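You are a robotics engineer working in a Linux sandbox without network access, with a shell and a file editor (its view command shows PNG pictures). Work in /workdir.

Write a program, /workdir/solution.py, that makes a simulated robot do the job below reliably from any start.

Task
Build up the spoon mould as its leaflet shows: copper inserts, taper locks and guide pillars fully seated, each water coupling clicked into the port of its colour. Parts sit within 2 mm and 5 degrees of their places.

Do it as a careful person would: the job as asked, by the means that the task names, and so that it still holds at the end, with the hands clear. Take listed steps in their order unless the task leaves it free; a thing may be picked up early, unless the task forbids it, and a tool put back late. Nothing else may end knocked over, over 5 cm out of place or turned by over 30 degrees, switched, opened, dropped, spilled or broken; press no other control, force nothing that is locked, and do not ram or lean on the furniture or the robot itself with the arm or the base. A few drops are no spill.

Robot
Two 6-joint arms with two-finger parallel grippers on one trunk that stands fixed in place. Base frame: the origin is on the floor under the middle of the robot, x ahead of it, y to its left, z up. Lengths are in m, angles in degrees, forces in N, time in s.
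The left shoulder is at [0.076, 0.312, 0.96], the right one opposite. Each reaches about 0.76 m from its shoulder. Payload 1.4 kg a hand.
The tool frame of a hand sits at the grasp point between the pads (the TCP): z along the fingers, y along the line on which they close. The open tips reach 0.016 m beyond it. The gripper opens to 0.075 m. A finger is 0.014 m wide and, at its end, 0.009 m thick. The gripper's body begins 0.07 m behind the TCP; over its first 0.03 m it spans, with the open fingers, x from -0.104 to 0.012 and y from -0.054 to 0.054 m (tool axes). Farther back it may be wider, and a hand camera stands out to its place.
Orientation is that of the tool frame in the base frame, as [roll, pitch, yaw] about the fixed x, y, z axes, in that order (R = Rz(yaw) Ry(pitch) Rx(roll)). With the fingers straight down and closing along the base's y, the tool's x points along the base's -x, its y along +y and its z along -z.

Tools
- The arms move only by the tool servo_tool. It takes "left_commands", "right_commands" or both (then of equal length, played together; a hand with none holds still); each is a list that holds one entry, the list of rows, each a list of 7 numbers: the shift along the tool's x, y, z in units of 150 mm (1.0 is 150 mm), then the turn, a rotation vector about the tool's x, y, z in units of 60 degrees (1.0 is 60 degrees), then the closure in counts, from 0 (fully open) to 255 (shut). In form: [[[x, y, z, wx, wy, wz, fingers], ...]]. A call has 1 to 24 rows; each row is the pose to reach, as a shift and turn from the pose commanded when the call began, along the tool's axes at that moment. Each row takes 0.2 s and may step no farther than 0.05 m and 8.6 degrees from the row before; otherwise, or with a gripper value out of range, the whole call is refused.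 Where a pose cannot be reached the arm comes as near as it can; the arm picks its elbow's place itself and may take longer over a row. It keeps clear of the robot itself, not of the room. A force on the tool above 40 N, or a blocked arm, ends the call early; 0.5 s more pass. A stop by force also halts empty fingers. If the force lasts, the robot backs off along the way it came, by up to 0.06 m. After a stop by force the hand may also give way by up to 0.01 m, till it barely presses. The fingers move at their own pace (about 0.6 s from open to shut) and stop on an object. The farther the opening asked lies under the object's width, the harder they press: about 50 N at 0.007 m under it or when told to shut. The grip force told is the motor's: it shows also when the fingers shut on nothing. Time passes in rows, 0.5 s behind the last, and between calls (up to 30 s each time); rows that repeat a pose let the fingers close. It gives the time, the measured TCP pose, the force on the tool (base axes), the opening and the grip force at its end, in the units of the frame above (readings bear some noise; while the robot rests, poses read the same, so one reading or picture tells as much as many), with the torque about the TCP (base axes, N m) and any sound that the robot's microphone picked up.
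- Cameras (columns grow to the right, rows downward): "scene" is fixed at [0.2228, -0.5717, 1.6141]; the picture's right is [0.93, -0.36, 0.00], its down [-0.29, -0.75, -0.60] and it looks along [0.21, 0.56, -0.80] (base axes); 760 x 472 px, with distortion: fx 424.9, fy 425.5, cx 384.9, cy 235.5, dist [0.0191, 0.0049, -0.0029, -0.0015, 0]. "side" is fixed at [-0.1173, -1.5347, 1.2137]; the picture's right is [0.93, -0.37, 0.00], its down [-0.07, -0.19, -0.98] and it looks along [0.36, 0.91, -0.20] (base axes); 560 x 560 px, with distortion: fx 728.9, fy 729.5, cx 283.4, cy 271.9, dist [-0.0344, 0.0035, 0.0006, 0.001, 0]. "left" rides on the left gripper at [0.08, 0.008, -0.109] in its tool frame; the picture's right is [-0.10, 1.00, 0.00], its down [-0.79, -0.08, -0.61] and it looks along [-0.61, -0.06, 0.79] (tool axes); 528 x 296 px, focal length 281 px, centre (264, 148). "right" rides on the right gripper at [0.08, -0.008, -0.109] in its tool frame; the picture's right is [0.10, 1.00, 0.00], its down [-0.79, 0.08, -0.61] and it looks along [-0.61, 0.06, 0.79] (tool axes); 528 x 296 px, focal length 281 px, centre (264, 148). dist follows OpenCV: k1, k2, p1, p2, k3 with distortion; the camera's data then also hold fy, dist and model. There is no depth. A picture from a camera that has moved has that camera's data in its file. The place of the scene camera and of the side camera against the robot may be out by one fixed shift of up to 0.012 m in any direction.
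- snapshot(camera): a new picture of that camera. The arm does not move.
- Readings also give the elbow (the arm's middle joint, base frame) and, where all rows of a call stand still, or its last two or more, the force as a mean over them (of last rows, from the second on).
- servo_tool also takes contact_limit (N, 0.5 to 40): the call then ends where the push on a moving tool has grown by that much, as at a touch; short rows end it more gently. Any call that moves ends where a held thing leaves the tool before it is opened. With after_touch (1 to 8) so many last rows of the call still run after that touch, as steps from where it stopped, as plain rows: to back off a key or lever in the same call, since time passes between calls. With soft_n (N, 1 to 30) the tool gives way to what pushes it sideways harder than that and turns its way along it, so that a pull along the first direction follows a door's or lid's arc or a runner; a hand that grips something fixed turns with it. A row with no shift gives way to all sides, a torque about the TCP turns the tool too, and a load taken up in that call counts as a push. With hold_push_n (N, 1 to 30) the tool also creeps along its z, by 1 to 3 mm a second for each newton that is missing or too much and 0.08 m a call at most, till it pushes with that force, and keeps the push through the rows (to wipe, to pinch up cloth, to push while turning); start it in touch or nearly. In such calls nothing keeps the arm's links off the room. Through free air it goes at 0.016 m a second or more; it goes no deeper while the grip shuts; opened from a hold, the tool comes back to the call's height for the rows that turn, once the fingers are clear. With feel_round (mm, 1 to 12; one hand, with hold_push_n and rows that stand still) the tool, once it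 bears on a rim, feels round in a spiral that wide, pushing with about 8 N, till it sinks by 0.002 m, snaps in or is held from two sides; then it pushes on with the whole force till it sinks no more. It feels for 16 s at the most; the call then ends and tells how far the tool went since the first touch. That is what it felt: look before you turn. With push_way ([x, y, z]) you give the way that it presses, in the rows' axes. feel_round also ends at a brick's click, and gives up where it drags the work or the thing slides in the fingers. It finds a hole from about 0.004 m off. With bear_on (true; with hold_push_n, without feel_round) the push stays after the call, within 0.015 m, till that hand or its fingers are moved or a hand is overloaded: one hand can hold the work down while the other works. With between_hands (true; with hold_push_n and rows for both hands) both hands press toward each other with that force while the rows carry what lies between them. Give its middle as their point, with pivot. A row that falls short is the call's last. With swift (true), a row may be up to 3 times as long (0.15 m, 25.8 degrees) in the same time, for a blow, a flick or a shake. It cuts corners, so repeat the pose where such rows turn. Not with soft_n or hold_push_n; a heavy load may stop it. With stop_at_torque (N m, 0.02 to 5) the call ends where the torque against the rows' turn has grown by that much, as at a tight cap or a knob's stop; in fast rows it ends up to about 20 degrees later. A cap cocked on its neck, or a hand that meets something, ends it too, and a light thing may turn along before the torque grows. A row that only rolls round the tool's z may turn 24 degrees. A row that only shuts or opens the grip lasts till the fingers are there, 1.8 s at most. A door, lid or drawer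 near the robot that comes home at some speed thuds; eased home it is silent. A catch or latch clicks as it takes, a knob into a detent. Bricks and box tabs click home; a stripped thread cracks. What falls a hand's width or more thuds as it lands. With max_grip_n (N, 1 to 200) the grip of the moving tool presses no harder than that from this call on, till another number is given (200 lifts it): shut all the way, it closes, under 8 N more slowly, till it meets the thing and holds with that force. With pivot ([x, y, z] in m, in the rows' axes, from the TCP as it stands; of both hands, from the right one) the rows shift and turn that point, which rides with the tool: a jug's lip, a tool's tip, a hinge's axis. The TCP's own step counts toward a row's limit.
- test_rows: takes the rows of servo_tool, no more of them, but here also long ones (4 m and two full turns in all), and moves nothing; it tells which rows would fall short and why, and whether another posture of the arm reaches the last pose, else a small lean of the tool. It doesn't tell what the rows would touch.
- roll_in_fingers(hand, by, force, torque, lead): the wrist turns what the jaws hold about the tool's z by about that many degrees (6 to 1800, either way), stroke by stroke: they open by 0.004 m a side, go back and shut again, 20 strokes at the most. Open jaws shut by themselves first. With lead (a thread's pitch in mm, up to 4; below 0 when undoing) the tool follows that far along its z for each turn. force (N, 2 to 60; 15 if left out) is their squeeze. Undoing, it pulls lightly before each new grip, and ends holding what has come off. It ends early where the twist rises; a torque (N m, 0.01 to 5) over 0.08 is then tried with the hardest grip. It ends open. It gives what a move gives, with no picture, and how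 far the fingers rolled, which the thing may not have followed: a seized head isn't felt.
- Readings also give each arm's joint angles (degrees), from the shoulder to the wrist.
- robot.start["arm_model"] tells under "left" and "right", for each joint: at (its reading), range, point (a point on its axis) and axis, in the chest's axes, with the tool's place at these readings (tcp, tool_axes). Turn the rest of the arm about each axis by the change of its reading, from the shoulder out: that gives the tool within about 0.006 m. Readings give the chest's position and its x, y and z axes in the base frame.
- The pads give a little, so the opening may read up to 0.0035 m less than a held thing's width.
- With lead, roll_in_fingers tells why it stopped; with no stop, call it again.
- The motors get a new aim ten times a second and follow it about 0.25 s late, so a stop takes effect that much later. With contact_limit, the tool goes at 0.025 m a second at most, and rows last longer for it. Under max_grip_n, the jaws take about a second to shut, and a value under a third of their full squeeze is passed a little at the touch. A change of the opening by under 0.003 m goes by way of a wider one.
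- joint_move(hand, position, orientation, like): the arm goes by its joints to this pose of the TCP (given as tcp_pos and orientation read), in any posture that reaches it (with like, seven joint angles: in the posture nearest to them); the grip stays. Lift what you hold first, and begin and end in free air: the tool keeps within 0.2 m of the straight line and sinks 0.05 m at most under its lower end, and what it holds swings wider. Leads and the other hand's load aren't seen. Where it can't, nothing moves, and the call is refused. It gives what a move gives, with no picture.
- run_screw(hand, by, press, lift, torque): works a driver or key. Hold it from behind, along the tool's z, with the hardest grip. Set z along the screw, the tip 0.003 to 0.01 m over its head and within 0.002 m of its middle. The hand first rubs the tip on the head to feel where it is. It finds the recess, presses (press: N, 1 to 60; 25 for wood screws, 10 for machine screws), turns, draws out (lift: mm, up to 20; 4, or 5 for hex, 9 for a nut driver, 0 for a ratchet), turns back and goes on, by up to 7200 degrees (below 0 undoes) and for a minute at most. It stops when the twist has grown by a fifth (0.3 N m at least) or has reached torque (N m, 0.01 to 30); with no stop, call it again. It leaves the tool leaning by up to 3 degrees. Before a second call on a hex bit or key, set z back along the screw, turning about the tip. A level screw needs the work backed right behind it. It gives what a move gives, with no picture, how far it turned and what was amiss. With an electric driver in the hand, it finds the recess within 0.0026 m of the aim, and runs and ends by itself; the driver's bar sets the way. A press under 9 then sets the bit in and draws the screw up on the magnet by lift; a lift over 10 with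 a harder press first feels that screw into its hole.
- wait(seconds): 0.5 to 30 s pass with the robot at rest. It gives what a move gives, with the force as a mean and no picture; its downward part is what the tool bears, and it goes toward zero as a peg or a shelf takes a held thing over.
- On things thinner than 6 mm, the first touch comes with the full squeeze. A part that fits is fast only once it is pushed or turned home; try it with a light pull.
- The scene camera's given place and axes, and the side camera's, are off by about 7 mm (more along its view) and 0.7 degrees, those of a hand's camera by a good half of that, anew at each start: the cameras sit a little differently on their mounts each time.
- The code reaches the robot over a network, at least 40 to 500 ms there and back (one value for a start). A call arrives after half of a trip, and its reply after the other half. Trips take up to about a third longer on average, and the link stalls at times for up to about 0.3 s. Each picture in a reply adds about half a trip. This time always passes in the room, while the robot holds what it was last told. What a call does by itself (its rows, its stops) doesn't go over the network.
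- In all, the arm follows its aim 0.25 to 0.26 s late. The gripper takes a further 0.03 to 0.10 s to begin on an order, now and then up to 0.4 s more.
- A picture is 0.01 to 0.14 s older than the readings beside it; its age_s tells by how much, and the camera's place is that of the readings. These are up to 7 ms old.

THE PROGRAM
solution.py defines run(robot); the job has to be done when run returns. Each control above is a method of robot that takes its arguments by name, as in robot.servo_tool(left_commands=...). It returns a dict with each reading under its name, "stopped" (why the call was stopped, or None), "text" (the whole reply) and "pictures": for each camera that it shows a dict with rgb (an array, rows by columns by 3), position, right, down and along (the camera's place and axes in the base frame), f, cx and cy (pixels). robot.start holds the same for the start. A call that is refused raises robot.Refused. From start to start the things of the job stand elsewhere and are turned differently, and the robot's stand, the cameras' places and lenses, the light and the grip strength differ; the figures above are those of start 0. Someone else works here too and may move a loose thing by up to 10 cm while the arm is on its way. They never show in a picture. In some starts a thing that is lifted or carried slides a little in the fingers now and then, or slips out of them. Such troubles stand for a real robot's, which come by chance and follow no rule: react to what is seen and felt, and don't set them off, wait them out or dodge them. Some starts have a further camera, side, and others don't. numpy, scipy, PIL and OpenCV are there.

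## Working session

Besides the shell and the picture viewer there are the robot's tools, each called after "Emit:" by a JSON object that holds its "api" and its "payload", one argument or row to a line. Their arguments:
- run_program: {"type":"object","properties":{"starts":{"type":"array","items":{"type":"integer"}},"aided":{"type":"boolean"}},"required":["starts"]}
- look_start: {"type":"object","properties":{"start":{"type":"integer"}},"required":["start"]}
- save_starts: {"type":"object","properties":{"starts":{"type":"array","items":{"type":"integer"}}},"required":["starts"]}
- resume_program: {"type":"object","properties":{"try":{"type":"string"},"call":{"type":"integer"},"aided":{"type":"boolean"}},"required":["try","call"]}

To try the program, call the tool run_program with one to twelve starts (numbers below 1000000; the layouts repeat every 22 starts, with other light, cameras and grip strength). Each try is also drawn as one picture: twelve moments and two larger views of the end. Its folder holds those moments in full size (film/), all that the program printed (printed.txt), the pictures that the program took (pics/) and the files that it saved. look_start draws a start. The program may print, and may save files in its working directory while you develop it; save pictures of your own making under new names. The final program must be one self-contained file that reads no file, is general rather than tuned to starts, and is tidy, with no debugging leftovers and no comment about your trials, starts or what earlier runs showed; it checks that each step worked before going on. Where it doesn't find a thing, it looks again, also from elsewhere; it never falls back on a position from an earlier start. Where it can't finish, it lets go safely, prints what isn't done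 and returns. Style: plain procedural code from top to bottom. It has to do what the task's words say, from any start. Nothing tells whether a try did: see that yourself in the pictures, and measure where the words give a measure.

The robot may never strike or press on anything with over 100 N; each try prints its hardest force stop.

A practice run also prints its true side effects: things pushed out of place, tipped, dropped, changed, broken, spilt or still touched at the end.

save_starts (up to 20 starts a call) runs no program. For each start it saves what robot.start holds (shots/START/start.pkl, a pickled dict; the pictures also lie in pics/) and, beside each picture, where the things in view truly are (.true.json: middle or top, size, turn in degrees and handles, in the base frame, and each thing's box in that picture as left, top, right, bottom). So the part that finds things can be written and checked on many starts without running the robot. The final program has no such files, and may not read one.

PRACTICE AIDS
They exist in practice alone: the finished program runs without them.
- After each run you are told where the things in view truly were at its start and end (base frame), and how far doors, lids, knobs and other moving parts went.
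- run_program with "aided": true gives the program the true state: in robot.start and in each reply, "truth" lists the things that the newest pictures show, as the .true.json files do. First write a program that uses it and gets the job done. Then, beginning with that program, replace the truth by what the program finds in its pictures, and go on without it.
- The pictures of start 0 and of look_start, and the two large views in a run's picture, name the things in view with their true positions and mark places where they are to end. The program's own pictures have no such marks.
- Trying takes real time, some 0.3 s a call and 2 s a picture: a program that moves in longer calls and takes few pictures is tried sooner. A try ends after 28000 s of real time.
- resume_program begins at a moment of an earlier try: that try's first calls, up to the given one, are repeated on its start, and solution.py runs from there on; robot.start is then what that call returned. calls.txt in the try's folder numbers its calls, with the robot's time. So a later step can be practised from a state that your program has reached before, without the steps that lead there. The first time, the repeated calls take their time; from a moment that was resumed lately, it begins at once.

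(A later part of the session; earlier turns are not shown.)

```bash
cd /workdir && cat src/8_plan.py src/9_look.py
```

```text
# ---------------------------------------------------------------- choosing grips and moves

GRIP_POINT = np.array([0.002, 0.0, 0.011])
# Grips from the side: height of the pads' middle and the part's width there (mm), and what the grip costs.
COUPLING_GRIPS = [(23.5, 19, 0), (29, 19, 2), (41.5, 9.5, 4), (43.5, 9.5, 5)]
SIDE_GRIPS = {'insert': [(13, 62, 0), (24.3, 62, 0), (13, 38, 0), (24.3, 38, 0)], 'red': COUPLING_GRIPS, 'blue': COUPLING_GRIPS,
              'lock': [(18.5, 26, 0), (23, 26, 2), (31, 23, 5), (34, 23, 8)],
              'pillar': [(45, 16, 0), (54, 16, 0.3), (64, 16, 2), (70, 16, 6)],
              'thick': [(45, 20, 0), (54, 20, 0.3), (64, 20, 2), (70, 20, 6)]}
# How deep the hand has to take a part before it lets go, and what it costs not to take it all the way.
RELEASE_DEPTHS = {'insert': [(0.002, 0), (-0.002, 5)], 'lock': [(0.006, 0), (0.001, 3), (-0.003, 6)],
                  'red': [(0.014, 0), (0.006, 4)], 'blue': [(0.014, 0), (0.006, 4)],
                  'pillar': [(0.026, 0), (0.012, 4)], 'thick': [(0.026, 0), (0.012, 4)]}
FIELD_LOW, FIELD_STEP, FIELD_SIZE = np.array([-0.46, -0.60, -0.048]), 0.004, (205, 290, 76)


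def distance_field(things, field=None):
    """A grid of the distances to the nearest thing, up to 3 cm."""
    field = np.full(FIELD_SIZE, 0.03, np.float32) if field is None else field.copy()
    for thing in things:
        extent = np.abs(thing.inward[:3, :3].T) @ thing.half + 0.034
        low, high = (np.clip((thing.middle + way * extent - FIELD_LOW) / FIELD_STEP, 0, FIELD_SIZE).astype(int) for way in (-1, 1))
        for first in range(low[0], high[0], 12):
            cells = (slice(first, min(first + 12, high[0])), *map(slice, low[1:], high[1:]))
            field[cells] = np.minimum(field[cells], distances(thing, FIELD_LOW + FIELD_STEP * np.moveaxis(np.mgrid[cells], 0, -1)))
    return field


def field_without(part):
    return distance_field(bodies(part), S.field)


def room(field, poses, points, floor=TABLE):
    """For each pose, the smallest distance of these points to the table or a thing."""
    least = np.empty(len(poses))
    for first in range(0, len(poses), 200):
        placed = apply_each(poses[first:first + 200], points)
        near = placed[..., 2] - floor
        cells = np.clip((placed - FIELD_LOW) / FIELD_STEP, 0, np.subtract(FIELD_SIZE, 1))
        close = field[tuple(np.moveaxis(cells.astype(int), -1, 0))] < 0.029
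        near[close] = np.minimum(near[close], map_coordinates(field, cells[close].T, order=1))
        least[first:first + 200] = near.min(1)
    return np.minimum(least, 0.03)


def hold_at(R, height):
    """The hand's pose in a part's frame, with the middle of the pads on its axis at this height (mm)."""
    return frame(R, UP * height * MM - R @ GRIP_POINT)


def spun(kind, hold, stops):
    """The hand's poses that give the same hold, turned about the part's axis."""
    return np.array([hold] if kind == 'insert' else [frame(rot_z(spin)) @ hold for spin in np.arange(0, 360, 7.5 if stops else 15)])


def grips_for(kind, stops):
    """The ways to hold a part; the more stops on the table are allowed, the more unusual ways."""
    grips, own = [], part_blocks(Record(kind=kind, shape=SHAPES[kind], pose=np.eye(4)))
    tilts = np.r_[-40:35:5, 35:78:2.5 if stops else 5]
    tilts = np.r_[tilts, -180:-40:10, 80:180:10] if stops > 1 else tilts
    for height, width, cost in SIDE_GRIPS[kind]:
        for tilt in tilts:
            ways = [(spin, 0) for spin in {62: (90, -90), 38: (0, 180)}.get(width, (0,))]
            ways += [(0, 4)] if stops == 1 and kind != 'insert' and tilt > 52 else []
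            for spin, short in ways:
                hold = shifted(hold_at(hand_axes(spin, tilt), height), [-short * MM, 0, 0])
                gap = clearance(apply(hold, fingers_at(width * MM + 0.008)), own, floor=-1) / MM
                if gap > -0.5 and (-45 < tilt < 80 or cost != 2):
                    grips.append(Record(holds=spun(kind, hold, stops), width=width * MM, cost=cost + short + max(0, 3 - gap) ** 2 / 2))
                    grips[-1].note = (spin + short, float(tilt), height) #DEV
    if stops > 1 and kind in ('lock', 'red', 'blue'):
        for way in (90, -90):
            hold = hold_at(rot_y(90) @ rot_z(way), SHAPES[kind].height / MM / 2)
            grips.append(Record(holds=spun(kind, hold, stops), width=SHAPES[kind].height, cost=4))
            grips[-1].note = 'ends' #DEV
    return grips


def strain(arm, hands, width, field):
    """How awkward each pose of the hand is: near to things, to the end of the reach or to a failure. Infinite if impossible."""
    cost = np.full(len(hands), np.inf)
    good = np.flatnonzero(hands[:, 2, 2] < -0.2)
    q, spare = true_joints(arm, hands[good])
    good, q, spare = (x[spare.min(1) > 0] for x in (good, q, spare))
    fingers = room(field, hands[good], fingers_at(width), TABLE - 0.006) / MM
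    good, q, spare, fingers = (x[fingers > -2.5] for x in (good, q, spare, fingers))
    body = room(field, hands[good], BODY_POINTS * MM) / MM
    terms = [(10 - fingers) / 5, (3 - fingers) / 1.2, (25 - body) / 10, (7 - body) / 2, (55 - q[:, 2]) / 15, (EASY_ELBOW - q[:, 2]) / 4,
             np.maximum(0, 12 - spare[:, [0, 1, 3, 4, 5]]).sum(1) / 6, np.abs(hands[good, 2, 1]) / 0.15]
    cost[good] = (np.maximum(terms, 0) ** 2).sum(0) + np.where(body < -3, np.inf, 0)
    for failed in S.failures:
        change = hands[good] - failed
        cost[good] += 3 * np.exp(-(change[:, :3, :3] ** 2).sum((1, 2)) / 0.3 - (length(change[:, :3, 3]) / 0.012) ** 2)
    return cost


def skewed(hands, skew):
    """Poses of the hand turned about the middle of its pads: round the upright, then round its heading.

    Shutting the fingers turns the part to suit them.
    """
    turned = frame(rot_z(skew[0])) @ hands
    cants = Rotation.from_rotvec(np.cross(turned[..., :3, 1], UP).reshape(-1, 3) * skew[1], degrees=True).as_matrix()
    turned[..., :3, :3] = cants.reshape(turned[..., :3, :3].shape) @ turned[..., :3, :3]
    return shifted(turned, (hands - turned)[..., :3, :] @ np.r_[GRIP_POINT, 1])


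def grip_strains(poses, grips, wanted, field, every=1, skew=(0, 0)):
    """Strain and best hold for each pose of a part, arm and wanted grip, of every so many holds."""
    cost = np.full((len(poses), 2, len(grips)), np.inf)
    spin = np.zeros(cost.shape, int)
    for g, grip in enumerate(grips):
        hands, width = poses[:, None] @ grip.holds[::every], min(0.075, grip.width + 0.010 + length(skew) / 6000)
        level = np.abs(hands[..., 2, 1]) < 0.2
        hands = skewed(hands[level], skew) if any(skew) and level.any() else hands[level]
        for a in np.flatnonzero(wanted[:, g]):
            each = np.full(level.shape, np.inf)
            each[level] = strain(S.arms[a], hands, width, field)
            cost[:, a, g], spin[:, a, g] = each.min(1), every * each.argmin(1)
    return cost, spin


def seat_costs(place, grips, wanted, field):
    """Cost, best hold and depth of seating a part, for each arm and grip."""
    depths, extras = np.array(RELEASE_DEPTHS[place.kind]).T
    poses = np.array([shifted(mouth_pose(place), -UP * depth) for depth in depths])
    cost, spin = grip_strains(poses, grips, wanted, field)
    tilts = np.array([180 - lean(grip.holds[0]) for grip in grips])
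    cost += extras[:, None, None] + np.abs(tilts - 20) / 40
    for a, arm in enumerate(S.arms):
        for g in np.flatnonzero(np.isfinite(cost[:, a]).any(0)):
            above = shifted(mouth_pose(place), UP * 0.025) @ grips[g].holds[spin[:, a, g]]
            cost[true_joints(arm, above)[1].min(1) <= 0, a, g] = np.inf
    best = cost.argmin(0)
    return cost.min(0), np.take_along_axis(spin, best[None], 0)[0], depths[best]


def spare_poses(kind, fallen, field, shunned):
    """Poses in which a part may be set down on the free table before the robot, and what each costs."""
    spots = np.array([frame(p=(x, y, TABLE)) for x in (-0.19, -0.163, -0.135, -0.09, -0.05) for y in np.arange(-0.35, 0.281, 0.035)])
    spots = spots[[all(length((spot[:3, 3] - point)[:2]) > 0.05 for point in shunned) for spot in spots]]
    poses = []
    for posture in rests(kind, False) + [pose for pose in rests(kind, True) if fallen and 80 < lean(pose) < 100]:
        posture = shifted(posture, -apply(posture, UP * SHAPES[kind].height / 2) * [1, 1, 0])
        poses.append((spots if lean(posture) < 20 else spots[len(poses) % 3::3]) @ posture)
    poses = np.vstack(poses)
    gap = room(field, poses, SHAPES[kind].points, -1)
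    return poses[gap > 0.012], (0.03 - gap[gap > 0.012]) / 0.012


def pick_costs(part, grips, field, skews=((0, 0),)):
    """Cost, best hold and best skew of picking up a part, for each arm and grip."""
    wanted = np.full((2, len(grips)), part.in_hand is None)
    cost, spin = np.array([grip_strains(part.pose[None], grips, wanted, field, skew=skew) for skew in skews])[:, :, 0].swapaxes(0, 1)
    cost += (length(skews)[:, None, None] / 8) ** 2 + [grip.cost for grip in grips]
    best = cost.argmin(0)
    return cost.min(0), np.take_along_axis(spin, best[None], 0)[0].astype(int), np.array(skews)[best]


def best_move(part, place, field, stops, shunned=()):
    """The first move of the cheapest way for a part into a place, or without one just out of the way.

    It may take up to so many stops on the table, which keep away from the shunned points.
    """
    grips = grips_for(part.kind, stops)
    if part.in_hand is not None:
        grips.append(Record(holds=spun(part.kind, inverse(part.in_hand), stops), width=part.width, cost=0))
        grips[-1].note = 'held' #DEV
    pick, pick_spin, skew = pick_costs(part, grips, field)
    pick[[arm.held is part for arm in S.arms], -1] = 0
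    wanted = np.isfinite(pick) | (stops > 0)
    onward, spin, depth = seat_costs(place, grips, wanted, field) if place else np.zeros((3, 2, len(grips)))
    goal = np.tile(mouth_pose(place) if place else np.eye(4), (2, len(grips), 1, 1))
    best = Record(cost=math.inf)
    for stop in range(0 if place else 1, stops + 1):
        if stop == 1:
            if part.in_hand is None and pick.min() > 4:
                skews = [(angle, 0) for angle in span(24, 12)] if part.fallen or part.kind == 'insert' else [(0, angle) for angle in span(18, 9)]
                pick, pick_spin, skew = pick_costs(part, grips, field, skews)
            poses, pose_cost = spare_poses(part.kind, stops > 1, field, shunned)
            wanted = (pick < pick.min() + 8) | (onward < onward.min() + 4) & (place is not None) | (stops > 1)
            table, table_spin = grip_strains(poses, grips, wanted, field, 4)
        if stop:
            pause = (table + onward + [grip.cost for grip in grips]).min((1, 2)) + pose_cost + (8 if part.kind in COUPLINGS else 4)
            choice = (table + pause[:, None, None]).argmin(0)
            onward, spin = (np.take_along_axis(x, choice[None], 0)[0] for x in (table + pause[:, None, None], table_spin))
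            goal = poses[choice]
        total = pick + onward
        a, g = np.unravel_index(total.argmin(), total.shape)
        if total[a, g] < best.cost:
            hold = grips[g].holds[pick_spin[a, g]]
            best = Record(cost=total[a, g], arm=S.arms[a], part=part, place=None if stop else place, depth=depth[a, g], hold=hold,
                          skew=skew[a, g], width=grips[g].width, goal=goal[a, g] @ grips[g].holds[spin[a, g]] @ inverse(hold))
            best.note = (stop, grips[g].note, skew[a, g].tolist(), round(float(pick[a, g]), 1), round(float(onward[a, g]), 1)) #DEV
        if best.cost < min(pick.min(), 10) + 6 + 4 * stop or stop and not np.isfinite(pick).any() or not np.isfinite(onward).any():
            break
    return best


def stops_for(part):
    return 3 if part.fallen else 1


def clearing_move(part, place, cost):
    """A move that takes another loose part out of the way, if that is what makes this one so hard."""
    others = [other for other in loose_parts() if other is not part]
    move = best_move(part, place, distance_field(bodies(part, *others), S.field), stops_for(part))
    if not others or not move.cost < cost - 8:
        return None
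    points = np.vstack([apply(pose @ move.hold, hand_points(move.width + 0.010)) for pose in (part.pose, move.goal)])
    blocker = min(others, key=lambda other: clearance(points, part_blocks(other), 1, -1))
    move = best_move(blocker, None, field_without(blocker), stops_for(blocker), points[::25])
    return move if move.cost < cost else None


def choose_move(place):
    """The best next move towards filling a place, or None."""
    parts = held_parts() or [part for part in loose_parts() if part.kind == place.kind]
    best = Record(cost=math.inf)
    for direct in (True, False):
        for part in parts if best.cost > 6 else []:
            move = best_move(part, place, field_without(part), 0 if direct else stops_for(part))
            move.cost += part.takes
            best = move if move.cost < best.cost else best
    if best.cost > 14 and parts and not held_parts():
        best = clearing_move(best.part if best.cost < math.inf else parts[0], place, best.cost) or best
    return best if best.cost < math.inf else None


def shut_in(part):
    """Whether the parts that are seated before it would make a part much harder to pick up."""
    last = max(i for i, place in enumerate(S.places) if place.kind == part.kind)
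    seated = [Record(kind=place.kind, shape=SHAPES[place.kind], pose=seat_pose(place)) for place in S.places[:last]]
    field = field_without(part)
    later = distance_field([body for other in seated for body in part_blocks(other)], field)
    if pick_costs(part, grips_for(part.kind, 0), later)[0].min() < 5:
        return False
    grips = grips_for(part.kind, stops_for(part))
    return pick_costs(part, grips, later)[0].min() > pick_costs(part, grips, field)[0].min() + 4


# ---------------------------------------------------------------- looking round

# Views of the first look round: target x and y (mm), distance, steepness and swing.
SURVEY = {'left': [(-20, 30, 0.40, 55, 0), (-130, 170, 0.36, 72, -25), (-60, 260, 0.34, 65, 15), (90, 220, 0.32, 58, 5),
                   (-130, -60, 0.36, 62, 0), (70, 0, 0.33, 50, -10), (110, 70, 0.26, 70, -20), (0, 60, 0.24, 30, 25), (-20, 100, 0.26, 38, -45)],
          'right': [(-20, -40, 0.40, 55, 0), (-130, -230, 0.36, 72, 25), (70, -260, 0.32, 58, -5), (-130, 0, 0.36, 62, 0),
                    (70, -80, 0.33, 50, 10), (110, -70, 0.26, 70, 20), (0, -60, 0.24, 30, -25), (-20, -150, 0.26, 38, 45)]}


def locate_mould():
    """The mould's pose in the base frame, or None. The arms make way for the fixed cameras if they have to."""
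    pictures = S.robot.start['pictures']
    for x, y, z, heading in ((0.25, 0.42, 1.0, 0), (0.10, 0.52, 1.05, 60), (0.22, 0.22, 1.08, 0), (0.36, 0.40, 1.08, -10), (0.25, 0.42, 1.0, 0)):
        for name in ('scene', 'side', 'left', 'right'):
            pose = find_mould(make_view(pictures[name])) if name in pictures else None
            if pose is not None:
                return pose
        for arm in S.arms:
            joint_move(arm, backward(arm.side, frame(hand_axes(heading * arm.side, 5), [x, y * arm.side, z])))
        pictures = {name: S.robot.snapshot(camera=name)['pictures'][name] for name in pictures}
    return None


def learn_from(view, doubts):
    """Place a view by the mould in it, and calibrate its arm by that."""
    arm = view.arm
    view.pose = tool_pose(arm, view.q) @ arm.mount
    cover_fingers(view, 4)
    view.placed = sight_mould(view, doubts)
    if view.placed:
        floor = np.diag(np.r_[np.radians([0.15] * 3), [0.0007] * 3] ** 2)
        scatter = np.linalg.inv(view.placed.information + np.eye(6)) + floor
        arm.sights.append(Record(q=view.q, pose=view.pose, weight=np.linalg.inv(np.linalg.cholesky(scatter))))
        calibrate(arm)


def arrive(arm, M):
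    travel(arm, M)
    return True


def survey(arm):
    """Look at the mould and the table from all round, and calibrate an arm by the mould."""
    views, measured = [], False
    for x, y, *how in SURVEY[arm.name]:
        M = viewpoint(arm, np.array([x * MM, y * MM, TABLE / 2]), *how)
        if M is not None and repeat(arrive, 2, arm, M):
            views.append(hand_view(arm, 0))
            measured = measured or measure_mount(arm, views)
            learn_from(views[-1], (8,) if len(arm.sights) < 2 else (0, 8))
    for view in views:
        if not view.placed:
            learn_from(view, (0, 3))
    arm.table = table_colour(views)
    for view in views:
        label(view)
    return views


def cover_hand(view, arm):
    """Take another arm's hand out of a view."""
    M, finger = tool_pose(arm), FINGER_POINTS + [0, arm.width / MM / 2, 0]
    for body in (finger, finger * [1, -1, 1], BODY_POINTS[BODY_POINTS[:, 0] <= 12], BODY_POINTS[BODY_POINTS[:, 0] > 12]):
        if apply(inverse(view.pose) @ M, body * MM)[:, 2].min() > 0.02:
            cover(view, apply(M, body * MM), 2)


def loose_parts():
    return [part for part in S.parts if part.pose is not None and not part.seated and part.in_hand is None]


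def lose(part):
    part.last_spot, part.pose, part.in_hand, part.seated = part.pose[:3, 3], None, None, False


def notice_gaps(view, without):
    """Count the parts as lost that this view should show and does not."""
    for part in loose_parts():
        (colour, probes), things = COLOURS[part.kind], scenery(part)
        shown = colours_at([view], apply(part.pose, np.array(probes) * MM), things)[0]
        if part is not without and UNSEEN not in shown and colour not in shown and length((part.pose - view.pose)[:3, 3]) < 0.45:
            found = fit([view], open_outline(part.shape, part.pose, things), part.pose, part.pose, [0.3, 0.3, 1, 0.003, 0.003, 0.002])
            note('   gap?', part.kind, part.pose[:2, 3] / MM, shown, round(found.share, 2), found.count) #DEV
            if found.share < 0.35 and found.count > 30:
                lose(part)


def placed_view(arm, subject=None):
    """A hand view that is put right by the mould in it, if enough of that shows. So is the arm's pose."""
    view = hand_view(arm)
    cover_hand(view, other_arm(arm))
    free = view.free.copy()
    if arm.held is not None:
        arm.held.pose = tool_pose(arm) @ arm.held.in_hand
    for part in S.parts:
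        if part.pose is not None and not part.seated and apply(inverse(view.pose) @ part.pose, part.shape.points)[:, 2].min() > 0.02:
            cover(view, apply(part.pose, part.shape.points), 3)
    view.placed = sight_mould(view, (0, 3))
    view.edges, view.sighted, view.state = edge_pixels(view, mould_outline, np.eye(4))[1], S.log[-1], pickle.dumps([(p.pose, p.seated, p.in_hand) for p in S.parts]) #DEV
    view.free = free
    if view.placed:
        arm.fix = view.pose @ inverse(tool_pose(arm) @ arm.mount) @ arm.fix
    label(view)
    notice_gaps(view, subject)
    return view


def look_at(target, distance, steepness, swings, subject=None, across=(0, 0, 0)):
    """Views of a spot by the nearer arm, or by the one that is at work if it is not much farther."""
    arm, views = min(S.arms, key=lambda one: length(shoulder_of(one) - target) + 0.15 * parked(one)), []
    for swing in swings:
        arm.closure = 0
        M = viewpoint(arm, target, distance, steepness, swing, across=across)
        if M is not None and repeat(arrive, 2, arm, M):
            views.append(placed_view(arm, subject))
    return views


def groove_depths(view, pose, things, way):
    """How far the brass narrows in the middle of one end of a coupling, for each flank in view (mm)."""
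    side = rot_z(bearing(apply(inverse(pose), view.pose[:3, 3])) + 90)[:, 0]
    brass = np.maximum(view.arm.table[1] - tints(view)[..., 1], 0)
    heights = 23 + way * np.array([11.5, 12.3, 13, 15.5, 16.5, 17.5, 19.7, 20.3, 21])
    depths = []
    for flank in (side, -side):
        points = apply(pose, (heights[:, None, None] * UP + np.arange(6.5, 1.9, -0.25)[:, None] * flank) * MM)
        if in_sight(view, points[:, 4:12].reshape(-1, 3), things).all():
            inward = np.maximum.accumulate(sample(brass, project(view, points)), 1)
            radii = 0.25 * np.clip(inward / max(np.median(inward[:, -1]), 0.2), 0, 1).sum(1).reshape(3, 3).mean(1)
            depths.append((radii[0] + radii[2]) / 2 - radii[1])
    return depths


def check_ends(part):
    """Look at a coupling from the side, and turn its pose round if the groove is at the other end."""
    evidence, things = 0.0, scenery(part)
    for swing in (-25, 25, 70):
        middle = frame(p=apply(part.pose, UP * part.shape.height / 2))
        for view in look_at(middle[:3, 3], 0.17, 15 + 0.6 * min(lean(part.pose), 180 - lean(part.pose)), [swing], part, part.pose[:3, 2]):
            moves = move_grid(view.pose, span(1.5, 0.75), span(1.5, 0.75), 0, 0, 0, 0)
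            found = search([view], open_outline(part.shape, part.pose, things), part.pose, moves, middle, [2, 2, 2, 0.002, 0.002, 0.002], 2)
            for way in (1, -1) if found.share > 0.5 else ():
                evidence += way * np.clip(np.array(groove_depths(view, found.pose, things, way)) - 0.3, -0.4, 0.4).sum()
            eye = apply(inverse(found.pose), view.pose[:3, 3]) - UP * 0.023; mark([view], part, found.pose) #DEV
            note(f'   ends v{len(S.views) - 1} share {found.share:.2f} d {length(eye):.2f} el {bearing([length(eye[:2]), eye[2]]):.0f}', [np.round(groove_depths(view, found.pose, things, way), 2).tolist() for way in (1, -1)], round(evidence, 2)) #DEV
        if abs(evidence) > 0.8:
            break
    if evidence < 0:
        part.pose = part.pose @ frame(rot_x(180), UP * part.shape.height)
        part.fallen = True


def lost_parts():
    return sorted((part for part in S.parts if part.pose is None), key=lambda part: part.searches)


def take_stock(views, cells, inspected):
    """Give the lost parts their poses where the views leave no doubt. Returns a spot that needs a closer look, or None."""
    for fallen in (False, True):
        doubts = []
        for kind in ('insert', 'lock', 'red', 'blue', 'pillar'):
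            lost = [part for part in lost_parts() if part.kind.replace('thick', 'pillar') == kind]
            for found in find_parts(views, kind, fallen, len(lost), cells) if lost else []:
                spot = apply(found.pose, UP * found.shape.height / 2)
                looked = any(length(spot - other) < 0.03 for other in inspected)
                part = next((part for part in lost if part.pose is None and part.kind == found.kind), None)
                note(f'   stock {found.kind} fallen={fallen} merit {found.merit:.2f} views {found.views} colour {found.colour:.2f} at', spot / MM, f'lean {lean(found.pose):.0f} looked={looked}', [round(f.merit, 2) for f in found.fits]) #DEV
                enough = (0.6 if fallen else 0.53) if looked else math.inf if fallen or found.views < 2 else SURE
                if part is not None and found.merit > enough:
                    part.pose, part.fallen = found.pose, lean(found.pose) > 20
                    part.confirmed = part.last_spot is not None and length(found.pose[:3, 3] - part.last_spot) < 0.005
                elif part is not None and not looked:
                    doubts.append((found.merit, spot, part))
        doubts = [doubt for doubt in doubts if doubt[2].pose is None and doubt[0] > (0.45 if fallen else 0.5)]
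        if doubts:
            return max(doubts, key=lambda doubt: doubt[0])[1]
    return None


def search_table(views):
    """Look until no part is lost, beginning round the spot where one was last."""
    inspected, visited, spots = [], [], open_cells(0.04)
    cells, sought = open_cells(0.003), lost_parts()
    for turn_number in range(10):
        around = lost_parts()[0].last_spot
        near = cells[:, 2] == TABLE if around is None else length(cells[:, :2] - around[:2]) < 0.125 + 0.06 * turn_number
        doubt = take_stock(views, cells[near], inspected) if views else None
        if not lost_parts():
            break
        if doubt is not None:
            inspected.append(doubt)
            views = views + look_at(doubt, 0.2, 50, (-30, 30))
            continue
        seen = sum(in_sight(view, spots + UP * 0.012, scenery()) * 1.0 for view in views) + np.zeros(len(spots))
        seen += sum(3 * (length(spots - spot) < 0.08) for spot in visited) + (0 if around is None else length(spots - around) / 0.06)
        visited.append(spots[seen.argmin()])
        views = views + look_at(visited[-1], 0.34, 65, (-20, 20))
    for part in sought:
        part.searches = part.searches + 1 if part.pose is None else 0
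        if part.pose is not None and part.fallen and part.kind in COUPLINGS:
            check_ends(part)
```

```bash
cd /workdir && cat src/9_zdev.py ld.py lg.sh mk.sh t65.py t64.py; ls runs | tail -30
```

```text
import pickle,glob,json,sys,time,os,traceback
np.set_printoptions(precision=1,suppress=True,linewidth=190,legacy='1.25')
T0=time.time()
import resource
def note(*a): print(*a) if a[0].startswith(' ') else print(*a,f'[t={S.clock:.0f} real={time.time()-T0:.0f} cpu={time.process_time():.0f} m={resource.getrusage(0).ru_maxrss//1024} v={len(S.views)}]')
def mark(views,part,pose):
    for v in views: v.marks=edge_pixels(v,part.shape.outline,pose)[1]
def keep(view):
    S.views.append(view)
    if len(S.views)>50:
        v=S.views[-36];v.image=v.ridges=v.labels=None
        if len(S.views)==51:
            for v in S.views[:18]: v.image=v.ridges=v.labels=None
    if time.process_time()>500 or S.clock>2200: raise TimeoutError('dev limit')
def surveyed():
    dump('S0.pkl')
    if os.path.exists('/workdir/survey_only'): raise TimeoutError('survey only')
def dump(name='S.pkl'):
    vs=[Record(**{k:(cv2.imencode('.jpg',x,[1,97,cv2.IMWRITE_JPEG_SAMPLING_FACTOR,cv2.IMWRITE_JPEG_SAMPLING_FACTOR_444])[1] if k=='rgb' and name=='S.pkl' else cv2.imencode('.png',x)[1] if k=='free' else x) for k,x in vars(v).items() if k not in('image','ridges','labels')}) for v in S.views]
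    for p in S.parts: p.shape=None
    pickle.dump({**{k:x for k,x in vars(S).items() if k not in('robot','field')},'views':vs},open(name,'wb'))
    for p in S.parts: p.shape=SHAPES[p.kind]
def revive(v):
    v.image=cv2.GaussianBlur(np.sqrt(v.rgb.astype(np.float32)*255),(0,0),.6);v.ridges=edge_field(v.image,.8,1.3)
    if getattr(getattr(v,'arm',None),'table',None) is not None: label(v)
def restore(f,live=True):
    for k,x in pickle.load(open(f,'rb')).items(): setattr(S,k,x)
    for p in S.parts: p.shape=SHAPES[p.kind];p.searches=getattr(p,'searches',0)
    for v in S.views:
        if v.rgb.ndim<3: v.rgb=cv2.imdecode(v.rgb,1)
        if v.free.ndim<2 or v.free.shape[1]==1: v.free=cv2.imdecode(v.free,0)
    for v in S.views if live else []: revive(v)
KIND={'cavity insert':'insert','guide pillar':'pillar','thick guide pillar':'thick','taper lock':'lock','blue water coupling':'blue','red water coupling':'red'}
def true_mould():
    M=inverse(S.base)
    if abs(bearing(M[:3,0]))>20: return frame(rot_z(-45),[.443,-.159,.78])
    return frame(None,[round((M[0,3]-.025)/.05)*.05+.025,round(M[1,3]/.05)*.05,.78])
def true_parts(n):
    th={};B=inverse(true_mould())
    for f in glob.glob(f'/workdir/shots/{n%22}/pics/*.true.json'):
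        for t in json.load(open(f))['things']:
            if t['name'] in KIND: th[tuple(t['centre'])]=t
    return [Record(kind=KIND[t['name']],shape=SHAPES[KIND[t['name']]],seated=False,in_hand=None,takes=0,last_spot=None,fallen=bool(t['tilt']),tilt=t['tilt'],pose=B@frame(rot_z(t['yaw']),np.array(t['centre'])-[0,0,t['size'][2]/2])) for k,t in sorted(th.items())]
def said(reply):
    S.clock=reply['time_s']
    extra=[l for l in reply['text'].split('\n') if l and not l.startswith(('time_s','left_','right_','chest')) and 'joints allow' not in l and 'stops so far' not in l[:20] or 'stopped in' in l]
    if extra: print('   SAID',reply['time_s'],' | '.join(extra)[:300])
_run=run;_fill=fill
def fill(place):
    if place is S.places[0]: dump('S1.pkl')
    _fill(place)
def run(robot):
    import contextlib
    with open('log.txt','w',buffering=1) as f,contextlib.redirect_stdout(f):
        try:
            if os.path.exists('/workdir/exp.py'): S.robot=robot;exec(open('/workdir/exp.py').read(),globals())
            else: _run(robot)
        except TimeoutError as e: print(e)
        except Exception: traceback.print_exc(file=f)
        finally: note('END');dump()
    L=open('log.txt').read().split('\n');print('\n'.join([l[:150] for l in L if l.startswith('Trying')][:4]+[l[:200] for l in L[-3:]]))
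from core import *
import core
import pickle,glob,json,sys,time
np.set_printoptions(precision=2,suppress=True,linewidth=190)
def load(d):
    if isinstance(d,int): d=sorted(glob.glob(f'runs/0*_start{d}/S.pkl'))[0][:-6]
    elif '/' not in d: d=sorted(glob.glob('runs/'+d.replace(':','_start')+('' if ':' in d else '*')))[0]
    core.restore(d+'/S.pkl');return S
def pic(v,sc=1,marks=(),dim=True,crop=None):
    im=v.rgb.copy()
    if dim: im[v.free==0]=im[v.free==0]*[.6,.4,.6]
    if crop is not None:
        c,w,h=crop;o=np.round(np.array(c)-np.array([w,h])/2/sc)
        im=cv2.warpAffine(im,np.array([[sc,0,-o[0]*sc+sc/2-.5],[0,sc,-o[1]*sc+sc/2-.5]]),(w,h),flags=cv2.INTER_CUBIC)
    else: im=cv2.resize(im,None,fx=sc,fy=sc,interpolation=cv2.INTER_CUBIC);o=0
    for U,col in marks:
        for u in U:
            if np.abs(u).max()<3000: cv2.circle(im,tuple(np.round(((u-o+.5)*sc-.5)*16).astype(int).tolist()),12,col,-1,cv2.LINE_AA,4)
    return np.ascontiguousarray((im[::-1,::-1] if getattr(v,'arm',None) else im)[:,:,::-1])
def sheet(ims,cols,out='v/a.png'):
    h=max(i.shape[0] for i in ims);w=max(i.shape[1] for i in ims);ims=[cv2.copyMakeBorder(i,0,h-i.shape[0],0,w-i.shape[1],0) for i in ims]
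    while len(ims)%cols: ims.append(ims[0]*0)
    cv2.imwrite(out,np.vstack([np.hstack(ims[k:k+cols]) for k in range(0,len(ims),cols)]))
def text(im,t): cv2.putText(im,str(t),(3,14),0,.5,(0,255,255),1);return im
HAVE=[0,1,2,3,5,7,10,11,14,15,18]
def old(n):
    s=pickle.load(open(sorted(glob.glob(f'runs/0*_start{n}/S.pkl'))[0],'rb'))
    S.base=s['first_base'];S.places=new_places();S.log=[];S.arms=s['arms'];S.views=s['views'][1:];S.parts=[]
    for v in S.views: v.image=cv2.GaussianBlur(np.sqrt(v.rgb.astype(np.float32)*255),(0,0),.6);v.ridges=edge_field(v.image,.8,1.3)
    return true_parts(n)
def rd(d): return sorted(glob.glob('runs/'+d.replace(':','_start')))[0]
def resurvey(d,quiet=False):
    core.restore(rd(d)+'/S0.pkl',False)
    S.views=S.views[:15];S.log=[];S.places=new_places();S.caution=.03
    S.parts=[Record(kind=p.kind,shape=SHAPES[p.kind],pose=None,in_hand=None,width=0.,fallen=False,seated=False,takes=0,last_spot=None,failed=[]) for p in S.places]
    S.leaflet=frame(rot_y(LEAFLET_LEAN),(0.125,-0.04,TABLE))
    for a in S.arms:
        q=a.q;a.__dict__.update(vars(new_arm(a.name,a.side)));calibrate(a);a.q=rest_joints(a);own=[];m=False
        for v in [v for v in S.views if v.arm is a]:
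            revive(v);v.free[3:-3,3:-3]=1;own.append(v);m=m or measure_mount(a,own);learn_from(v,(8,) if len(a.sights)<2 else (0,8))
        for v in own:
            if not v.placed: learn_from(v,(0,3))
        a.table=table_colour(own)
        for v in own: label(v)
    S.leaflet=find_leaflet(S.views);S.field=distance_field(fixtures())
    if not quiet: print(d,' '.join(f'{l[1][0]}{l[2]}:{l[3]:.2f}' for l in S.log if l[0]=='sight'),S.log[-1][1:])
    return S.views
SURV={0:'018:110',1:'017:1',2:'017:2',3:'018:113',4:'019:114',5:'018:115',6:'019:116',7:'018:117',8:'018:118',9:'017:9',10:'018:120',11:'019:121',12:'019:122',13:'018:123',14:'018:124',15:'020:15',16:'020:16',17:'020:17',18:'020:18',19:'020:19',20:'020:20',21:'020:21'}
FALL={(7,'blue'):(104,60,-.025),(7,'pillar'):(178,94,-.030),(11,'blue'):(21,90,-.0305),(13,'blue'):(17,90,-.0305)}
def world(n):
    core.restore(f'v/surv{n}.pkl',False);S.views=[];S.log=[];S.places=new_places();S.failures=[]
    B=S.base
    if n==11: S.base=inverse(frame(None,[.525,0,.78]))
    T=true_parts(n);S.base=B;S.parts=[]
    for place in S.places:
        p=next(p for p in T if p.kind==place.kind);T=[o for o in T if o is not p];S.parts.append(p);p.failed=[];p.width=0
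        if p.tilt:
            c=apply(p.pose,[0,0,.011 if p.kind=='blue' else .01]);b=FALL[n,p.kind]
            R=rot_z(b[0])@rot_y(b[1]);p.pose=frame(R,np.r_[c[:2],b[2]]-R[:,2]*p.shape.height/2)
    for a in S.arms: a.q=rest_joints(a);a.held=None;a.fix=np.eye(4)
    S.field=distance_field(fixtures())
#!/bin/bash
# lg.sh RUN:START [grep -v pattern]
grep -v "${2:-push\|at grip\|shut\|hover\|settle\|SAID\|inside\|loose\|held\|in place\|lined\|sunk\|down}" runs/${1/:/_start}/log.txt | sed 's/real=[0-9]* //; s/ m=[0-9]*//; s/  */ /g' | cut -c1-${W:-140}
#!/bin/bash
cd /workdir; cat src/[1-9]_*.py > solution.py; cp solution.py core.py; python -c "import core"
from ld import *
ims=[]
for d,ks in (('030:169',[41]),('030:172',[50,51])):
    load(d)
    for k in ks:
        v=S.views[k];part=[p for p in S.parts if p.kind=='lock'][0]
        T={'030:169':(148.5,272),'030:172':(215.5,252)}[d]
        U=edge_pixels(v,part.shape.outline,frame(p=(T[0]*MM,T[1]*MM,TABLE)))[1]
        print(v.q,v.pose[:3,3]*1000,v.sighted[2:5])
        ims+=[pic(v,1,[(v.edges,(0,255,0)),(U,(255,0,0))]),pic(v,3,[(v.marks,(0,255,255)),(U,(255,0,0))],crop=(U.mean(0),528,296))]
sheet(ims,2)
from ld import *
for f,n in (('runs/026_start147/S1.pkl',15),('runs/026_start150/S1.pkl',18)):
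    core.restore(f,False);S.field=distance_field(fixtures());S.failures=[]
    part=max((p for p in S.parts if p.kind=='lock'),key=lambda p:p.pose[0,3])
    for a in S.arms: a.fix=np.eye(4);a.q=rest_joints(a)
    field=field_without(part);grips=grips_for('lock',1)
    for c in (-27,-18,-9,0,9,18):
        pick,spin,skew=pick_costs(part,grips,field,[(0,c)]);a,g=np.unravel_index(pick.argmin(),pick.shape)
        if np.isfinite(pick[a,g]):
            H=skewed(part.pose@grips[g].holds[spin[a,g]],(0,c));print(n,c,round(pick[a,g],1),grips[g].note,true_joints(S.arms[a],H)[0],'body',clearance(apply(H,BODY_POINTS*MM),scenery(part))*1000)
    m=best_move(part,S.places[5],field,1);print(m.cost,m.note)
020_start18
020_start19
020_start20
020_start21
021_start21
022_start21
023_start21
024_start21
025_start115
025_start117
025_start120
025_start121
025_start123
025_start124
026_start136
026_start139
026_start143
026_start145
026_start147
026_start148
026_start150
027_start21
028_start150
029_start150
030_start154
030_start155
030_start158
030_start169
030_start170
030_start172
```

```bash
cd /workdir && W=200 ./lg.sh 030:169 'push\|settle\|SAID' | tail -70; echo; python t64.py
```

```text
 hover [ 4.6 4.3 17.7] True [-0. -0.2 0.1 -3.1 -0.6 0.6]
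 held 0.88 69 [-0.1 0. 0. -0.1 0.1 0.4] 0.87 69 [-0.1 0.6 0. -0.5 0.1 0.9]
 held 0.91 34 [-0. -0. 0. -0.6 -0. 0.6] 0.78 41 [ 0.2 9.6 -0.1 -3.1 0.1 4. ]
 inside [ -0.4 1. -26.3] True
 in place 0.9 147 rise 0.2 lean 0.1 [-0.1 -0. ] [True, True]
MOVE pillar [ 123.3 -149.1] -> [ 66. -102.] right 0.0 (0, (0, 20.0, 45), [0, 0], 0.0, 0.0) [t=638 cpu=200 v=54]
 loose 0.89 0.89 102 0.65 [ 0.8 -0.8 0.2] [False]
 lined [0.7 3.5 0.7] [ 0.4 0.2 -0.5 0. 0.1 0.2] [-1. 1. 1. -1. -1. -1.]
 lined [-1.2 0.1 -0.9] [ 0.2 -0. 0.3 -0.2 0.2 0.1] [-1. 1. 1. -1. -1. -1.]
 sunk [-0. -1.3 -1.4] [-0.1 0.3 -0.2 0.2 0. -0.2]
 at grip [-0. -1.3 -1.4]
 shut 0.0151
 hover [ 2.3 3.3 14. ] True [-0.2 0.1 -0. -0.5 0.8 -1.2]
 held 0.93 63 [-0. 0.1 0. 0.1 0.2 -0.1] 0.9 62 [ 0.1 0.9 -0. -0.5 0.2 0.6]
 held 0.77 31 [ 0. -0. -0. -0.6 -0.1 0.5] 0.74 39 [ 0.1 -38.6 -0. 7.2 -0.1 0.4]
 inside [ 0.3 0.4 -26.2] True
 in place 0.86 151 rise 0.1 lean 0.1 [-0.1 -0.1] [True, True]
MOVE pillar [-103.4 118.2] -> [-66. 102.] right 0.3 (0, (0, 20.0, 45), [0, 0], 0.3, 0.0) [t=684 cpu=205 v=59]
 loose 0.79 0.8 73 0.72 [-1.4 5.2 1.1] [False]
MOVE pillar [-104.8 123.4] -> [-66. 102.] left 0.0 (0, (0, 20.0, 45), [0, 0], 0.0, 0.0) [t=694 cpu=208 v=60]
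 loose 0.41 0.84 100 0.75 [ 0.7 -5. 0.2] [True]
MOVE pillar [-104. 118.4] -> [-66. 102.] right 0.1 (0, (0, -20.0, 45), [0, 0], 0.1, 0.0) [t=707 cpu=210 v=61]
 loose 0.85 0.85 56 0.98 [ 1.1 -0.4 -0.1] [True]
 lined [-2.2 1.5 0.5] [ 0.3 -0.3 0.5 -0.6 0.2 -0. ] [-1. 1. 1. -1. -1. -1.]
 lined [ 0.6 -1.6 0.2] [-0.1 -0.3 0.5 -0. 0. -0.1] [-1. 1. 1. -1. -1. -1.]
 lined [-0.5 -0.4 -0.4] [ 0.1 -0. 0.2 -0.1 0. 0.1] [-1. 1. 1. -1. -1. -1.]
 sunk [ 0.1 1. -0.2] [-0. -0. 0.1 -0.4 -0.1 0. ]
 at grip [ 0.1 1. -0.2]
 shut 0.0148
 hover [ 0. 5.9 22.3] True [ 0.3 0. 0.2 0.3 -1.4 -0.6]
 held 0.85 20 [-0.2 0.1 -0.1 -1.4 0.9 0.3] 0.36 50 [ -1.2 -28.1 -0.8 9.3 -2.2 13.8]
 held 1.0 7 [ 0.1 0. 0. -0. 0.7 -0. ] 0.99 7 [-0.6 9.6 -0.2 -8.1 0.5 16.9]
 inside [ -0. -1.8 -27.8] True
 in place 0.88 131 rise 0.2 lean 0.3 [0.2 0.1] [True, True]
MOVE thick [ 201.3 -256.9] -> [ -66. -102.] right 0.2 (0, (0, -15.0, 45), [0, 0], 0.1, 0.1) [t=758 cpu=214 v=66]
 loose 0.83 0.83 73 0.78 [ 1.8 -1.1 -0.4] [False]
 lined [ 1.6 -2.8 -1.3] [-0.4 0.1 0.2 -0.5 0. -0.2] [ 1. 1. 1. -1. 1. -1.]
 lined [-0.6 0.4 -0. ] [-0. -0.3 0.7 -0.7 -0.2 -0.2] [ 1. 1. 1. -1. 1. -1.]
 sunk [-2.4 0.4 -0.2] [ 0. -0.5 1. -0.8 -0.1 -0.3]
 at grip [-2.4 0.4 -0.2]
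 shut 0.0193
 hover [ 3.6 7.6 15.8] True [ 0. 0.2 0.2 0.3 0.6 -0.2]
 held 0.81 30 [-0.1 -0. -0. -0.3 0.2 0.7] 0.44 74 [ 0.3 6.6 0.1 17.6 0.3 17.5]
 held 0.75 12 [ 0.2 -0.1 0.1 0.8 -0.2 -0.1] 0.49 31 [-0.6 17.2 -0.1 13.5 1. -6. ]
 inside [ -0.2 -0.2 -27.4] True
 in place 0.8 125 rise 0.2 lean 0.0 [0.1 0.1] [True, True]
 in place 0.9 335 rise -0.1 lean 0.3 [ 0.1 -0. ] [True, True, True, True]
 in place 0.9 290 rise -0.1 lean 0.1 [ 0. -0.1] [True, True, True, True]
 in place 0.9 385 rise -0.1 lean 0.4 [ 0.2 -0.1] [True, True, True, True]
 in place 0.89 223 rise -0.2 lean 0.5 [ 0.2 -0.2] [True, True, True, True]
 in place 0.99 207 rise 0.2 lean 0.1 [-0.2 0.1] [True, True, True, True]
 in place 0.88 306 rise -0.5 lean 0.1 [-0.1 0.2] [True, True, True, True]
 in place 0.95 282 rise -0.3 lean 0.1 [-0.1 0.1] [True, True, True, True]
 in place 0.82 213 rise -0.1 lean 0.0 [0. 0.1] [True, True, True, True]
 in place 0.9 149 rise 0.1 lean 0.1 [-0. -0.1] [True, True, True, True]
 in place 0.82 284 rise 0.3 lean 0.1 [0.1 0. ] [True, True, True, True]
 in place 0.88 151 rise 0.1 lean 0.0 [0. 0.] [True, True, True, True]
 in place 0.87 330 rise -0.2 lean 0.3 [0.1 0. ] [True, True, True, True]
 in place 0.91 297 rise -0.1 lean 0.2 [-0. -0.1] [True, True, True, True]
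 in place 0.89 385 rise -0.1 lean 0.4 [ 0.2 -0.1] [True, True, True, True]
 in place 0.89 224 rise -0.2 lean 0.4 [ 0.1 -0.2] [True, True, True, True]
 in place 0.98 206 rise 0.2 lean 0.1 [-0.2 0.1] [True, True, True, True]
 in place 0.9 304 rise -0.4 lean 0.2 [-0.2 0.2] [True, True, True, True]
 in place 0.92 279 rise -0.4 lean 0.1 [-0.1 0. ] [True, True, True, True]
 in place 0.83 215 rise 0.0 lean 0.1 [0. 0.1] [True, True, True, True]
 in place 0.9 160 rise 0.0 lean 0.1 [-0. -0.1] [True, True, True, True]
 in place 0.82 284 rise 0.3 lean 0.1 [0.1 0. ] [True, True, True, True]
 in place 0.87 152 rise 0.1 lean 0.0 [0. 0.] [True, True, True, True]
Not done: lock
END [t=872 cpu=250 v=79]

15 -27 52.7 (0, 60.0, 34) [ 18.97  87.3   27.96   5.92  86.47 -31.63] body 3.901480519746636
15 -18 43.0 (4, 62.5, 34) [ 18.65  85.14  32.06   3.55  87.92 -20.53] body 1.4873422396433356
15 -9 51.1 (4, 62.5, 31) [ 16.92  88.27  24.96   8.79  82.4  -13.45] body 0.23075806103350915
15 0 58.7 (4, 65.0, 34) [15.05 87.62 27.11  5.61 76.39 -5.91] body -2.160176157738669
51.239177951322006 (1, (4, 62.5, 34), [0, -18], 43.0, 8.2)
18 -27 37.0 (0, 50.0, 31) [-2.2  81.54 33.26  4.63 89.25 32.07] body 6.773737889440619
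18 -18 32.1 (4, 52.5, 34) [-1.37 80.44 33.74  5.68 89.9  21.2 ] body 6.967817246621309
18 -9 20.9 (4, 60.0, 31) [-5.4  82.32 33.92  0.23 67.6  -4.09] body 6.458696079206377
18 0 10.0 (0, 60.0, 31) [ -3.46  80.47  37.56  -2.37  73.69 -10.66] body 9.324920476959226
18 9 15.1 (0, 60.0, 31) [ -3.27  79.62  39.7   -3.74  71.75 -22.06] body 6.45670127553008
18 18 24.6 (0, 60.0, 34) [ -4.9   81.03  36.86  -1.03  61.51 -38.43] body 7.175438714899833
11.039594508608628 (0, (0, 60.0, 31), [0, 0], 10.0, 1.0)
```

```bash
cd /workdir && W=200 ./lg.sh 030:172 'push\|settle\|SAID' | grep -n "MOVE lock" ; W=200 ./lg.sh 030:172 'push\|settle\|SAID' | sed -n '48,110p'
```

```text
63:MOVE lock [-77.7 293.3] -> [72. 0.] left 1.3 (0, (0, 40.0, 18.5), [0, 0], 0.0, 1.3) [t=378 cpu=130 v=34]
75:MOVE lock [-77. 299.4] -> [-190. -35.] left 8.9 (1, (0, -35.0, 18.5), [0, 0], 2.3, 5.6) [t=458 cpu=165 v=43]
88:MOVE lock [-190. -38.7] -> [72. 0.] left 2.3 (0, (0, 40.0, 18.5), [0, 0], 0.0, 1.3) [t=510 cpu=169 v=46]
102:MOVE lock [215.8 251.9] -> [-72. -0.] left 13.6 (0, (0, 60.0, 31), [0, 0], 12.6, 1.0) [t=562 cpu=176 v=50]
104:MOVE lock [222. 251.4] -> [-72. 0.] left 18.6 (0, (4, 60.0, 31), [0, 0], 17.6, 1.0) [t=571 cpu=194 v=51]
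 held 0.75 76 [-0. -0. -0. -0.1 -0. 0.2] 0.78 76 [ 0. 2.5 0.3 1. 0.5 -2.2]
 inside [ -0. -0.3 -13.9] True
 in place 0.81 196 rise -0.3 lean 0.8 [ 0.2 -0.2] [True, True]
MOVE insert [-154.5 -56.4] -> [-31. -47.] left 0.4 (0, (0, 35.0, 24.3), [0, 0], 0.0, 0.4) [t=338 cpu=126 v=30]
 loose 0.91 0.93 104 1.0 [-0.6 0.5 0.2] [True]
 lined [ 0.2 -3.9 1.9] [ 0.3 0.1 -0.5 0.1 -0.1 -0.1] [-1. 1. 1. -1. 1. 1.]
 lined [ 0.1 -0.2 0.8] [-0. -0. -0.3 0.4 -0.2 -0.1] [-1. 1. 1. -1. 1. 1.]
 sunk [-1.4 2. -0.3] [-0.1 -0.2 0.2 0.4 -0. 0. ]
 at grip [-1.4 2. -0.3]
 shut 0.0374
 hover [ 4.3 -3.4 23.2] True [-0.2 -0.2 0.1 -1.7 2. -0.1]
 held 0.82 90 [-0.1 -0.2 -0. 0.1 -0.1 1.4] 0.8 90 [-0.1 -0.4 0.3 -0.2 -0.3 2.1]
 held 0.61 72 [-0. -0.5 0.1 2.8 -0.2 -2.5] 0.66 71 [ 0.3 -1.3 0.4 1.7 -0.2 -0.9]
 inside [ -0.3 2.2 -12.8] True
 in place 0.7 95 rise -0.2 lean 0.2 [-0.1 -0. ] [True]
MOVE lock [-77.7 293.3] -> [72. 0.] left 1.3 (0, (0, 40.0, 18.5), [0, 0], 0.0, 1.3) [t=378 cpu=130 v=34]
 loose 1.0 1.0 80 0.87 [-0.6 1.9 -0.5] [False]
 lined [ 2.4 -2.4 0.3] [ 0.4 0.2 -0.3 -0.2 0.1 -0.1] [-1. 1. 1. -1. -1. -1.]
 lined [-0.2 -1.1 0.8] [ 0.2 -0.1 -0.2 0.4 0.1 -0.1] [-1. 1. 1. -1. -1. -1.]
 sunk [-0.7 -0.9 0.5] [ 0.2 -0. -0.2 0.6 0.1 -0.1]
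 at grip [-0.7 -0.9 0.5]
 shut 0.0258
Trying again: the left arm was stopped: stopped in row 9 (left hand): the held thing left the tool; the commanded pose is now the measured one
 stock lock fallen=True merit 0.42 views 1 colour 0.67 at [ 64.6 131.5 -11.6] lean 89 looked=False [0.42, 0.32]
 stock lock fallen=True merit 0.48 views 3 colour 0.57 at [-92.5 307.1 -25.7] lean 97 looked=False [0.48, 0.44]
 stock lock fallen=True merit 0.50 views 5 colour 0.30 at [-92. 307.7 -26.3] lean 89 looked=True [0.5, 0.39]
 stock lock fallen=True merit 0.66 views 6 colour 0.41 at [-92.1 307.8 -26.3] lean 89 looked=True [0.66, 0.58]
MOVE lock [-77. 299.4] -> [-190. -35.] left 8.9 (1, (0, -35.0, 18.5), [0, 0], 2.3, 5.6) [t=458 cpu=165 v=43]
 loose 0.81 0.77 53 0.82 [-1.1 1.2 -0.1] [False]
 lined [-0.7 -1. -2.8] [ 0.2 0.4 0.3 -0.7 0.1 -0.1] [-1. 1. 1. -1. 1. -1.]
 lined [-0.9 -1.6 0.6] [ 0.2 -0.3 0.5 -0.5 -0. -0.2] [-1. 1. 1. -1. 1. -1.]
 lined [1.5 0.9 0. ] [ 0. 0.1 -0.1 -0.3 0.1 -0.4] [-1. 1. 1. -1. 1. -1.]
 sunk [0.3 0.6 0.4] [ 0. -0.1 -0. 0.1 0.1 -0.3]
 at grip [0.3 0.6 0.4]
 shut 0.0254
 hover [ 3. -9.1 16.2] False [ 0. 0. 0. 0.3 0. -0.4]
 held 1.0 28 [-0. -0.1 -0. 1.2 0.3 -1.3] 0.95 41 [ 0.1 -19.9 0.1 -1.3 -0.4 3.7]
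 down [-0.1 -2.7 1.8] 0.44445151265135563 8.537736462515939e-07
 down [-0.1 -1.9 0.2]
 loose 0.69 0.71 48 1.0 [ 0.1 -1.8 0.4] [True]
MOVE lock [-190. -38.7] -> [72. 0.] left 2.3 (0, (0, 40.0, 18.5), [0, 0], 0.0, 1.3) [t=510 cpu=169 v=46]
 loose 0.99 0.99 82 0.87 [0.6 0.2 0. ] [True]
 lined [1. 1.1 0.1] [-0.2 0. -0.2 0.4 -0. -0.3] [ 1. 1. 1. -1. 1. -1.]
 lined [ 1.6 -0.1 1.1] [-0.1 -0. -0.1 -0. -0.1 -0.2] [ 1. 1. 1. -1. 1. -1.]
 lined [-1.5 1.4 -2. ] [-0. 0.1 0.1 0.3 -0.1 -0.5] [ 1. 1. 1. -1. 1. -1.]
 lined [ 1.8 -1.5 0.6] [ 0. 0.3 -0.6 0.3 0. -0.2] [ 1. 1. 1. -1. 1. -1.]
 sunk [ 0.9 -0.5 1. ] [ 0.1 -0.1 -0.3 0.5 0.2 -0.2]
 at grip [ 0.9 -0.5 1. ]
 shut 0.0254
 hover [ 5.7 -0.4 18.7] True [-0.3 -0. 0.2 -0.9 -0.3 0.3]
 held 0.89 58 [-0. -0. 0. 0.2 -0.2 1.8] 0.88 57 [ 0.3 -8. -0.2 1.4 -0. 0.1]
 held 0.53 31 [ 0. -0. -0. -1.8 -0. 1.8] 0.57 32 [ 0.1 -7.8 -0.1 -1.5 -0.1 1.7]
 inside [ 4.7 -1.2 -12.3] True
 in place 0.89 53 rise 0.3 lean 0.0 [-0.1 -0.1] [True]
MOVE lock [215.8 251.9] -> [-72. -0.] left 13.6 (0, (0, 60.0, 31), [0, 0], 12.6, 1.0) [t=562 cpu=176 v=50]
 loose 0.72 0.92 61 0.88 [ 6.2 -0.4 -2.3] [False]
MOVE lock [222. 251.4] -> [-72. 0.] left 18.6 (0, (4, 60.0, 31), [0, 0], 17.6, 1.0) [t=571 cpu=194 v=51]
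 loose 0.96 0.96 53 0.83 [1.8 0.4 0.4] [False]
 lined [ 2.4 -0.3 4.9] [ 0.1 -0.2 -0.1 -0.5 0.2 -0.1] [-1. 1. -1. -1. -1. -1.]
 lined [ 1.4 0.1 -0.3] [ 0.1 0.4 -0.5 -0.2 0.3 -0.3] [-1. 1. -1. -1. -1. -1.]
 sunk [ 1.8 -0. 4.7] [ 0.1 -0.1 -0.6 0.3 0.2 -0.3]
 at grip [2.6 0. 1.9]
 shut 0.0171
```

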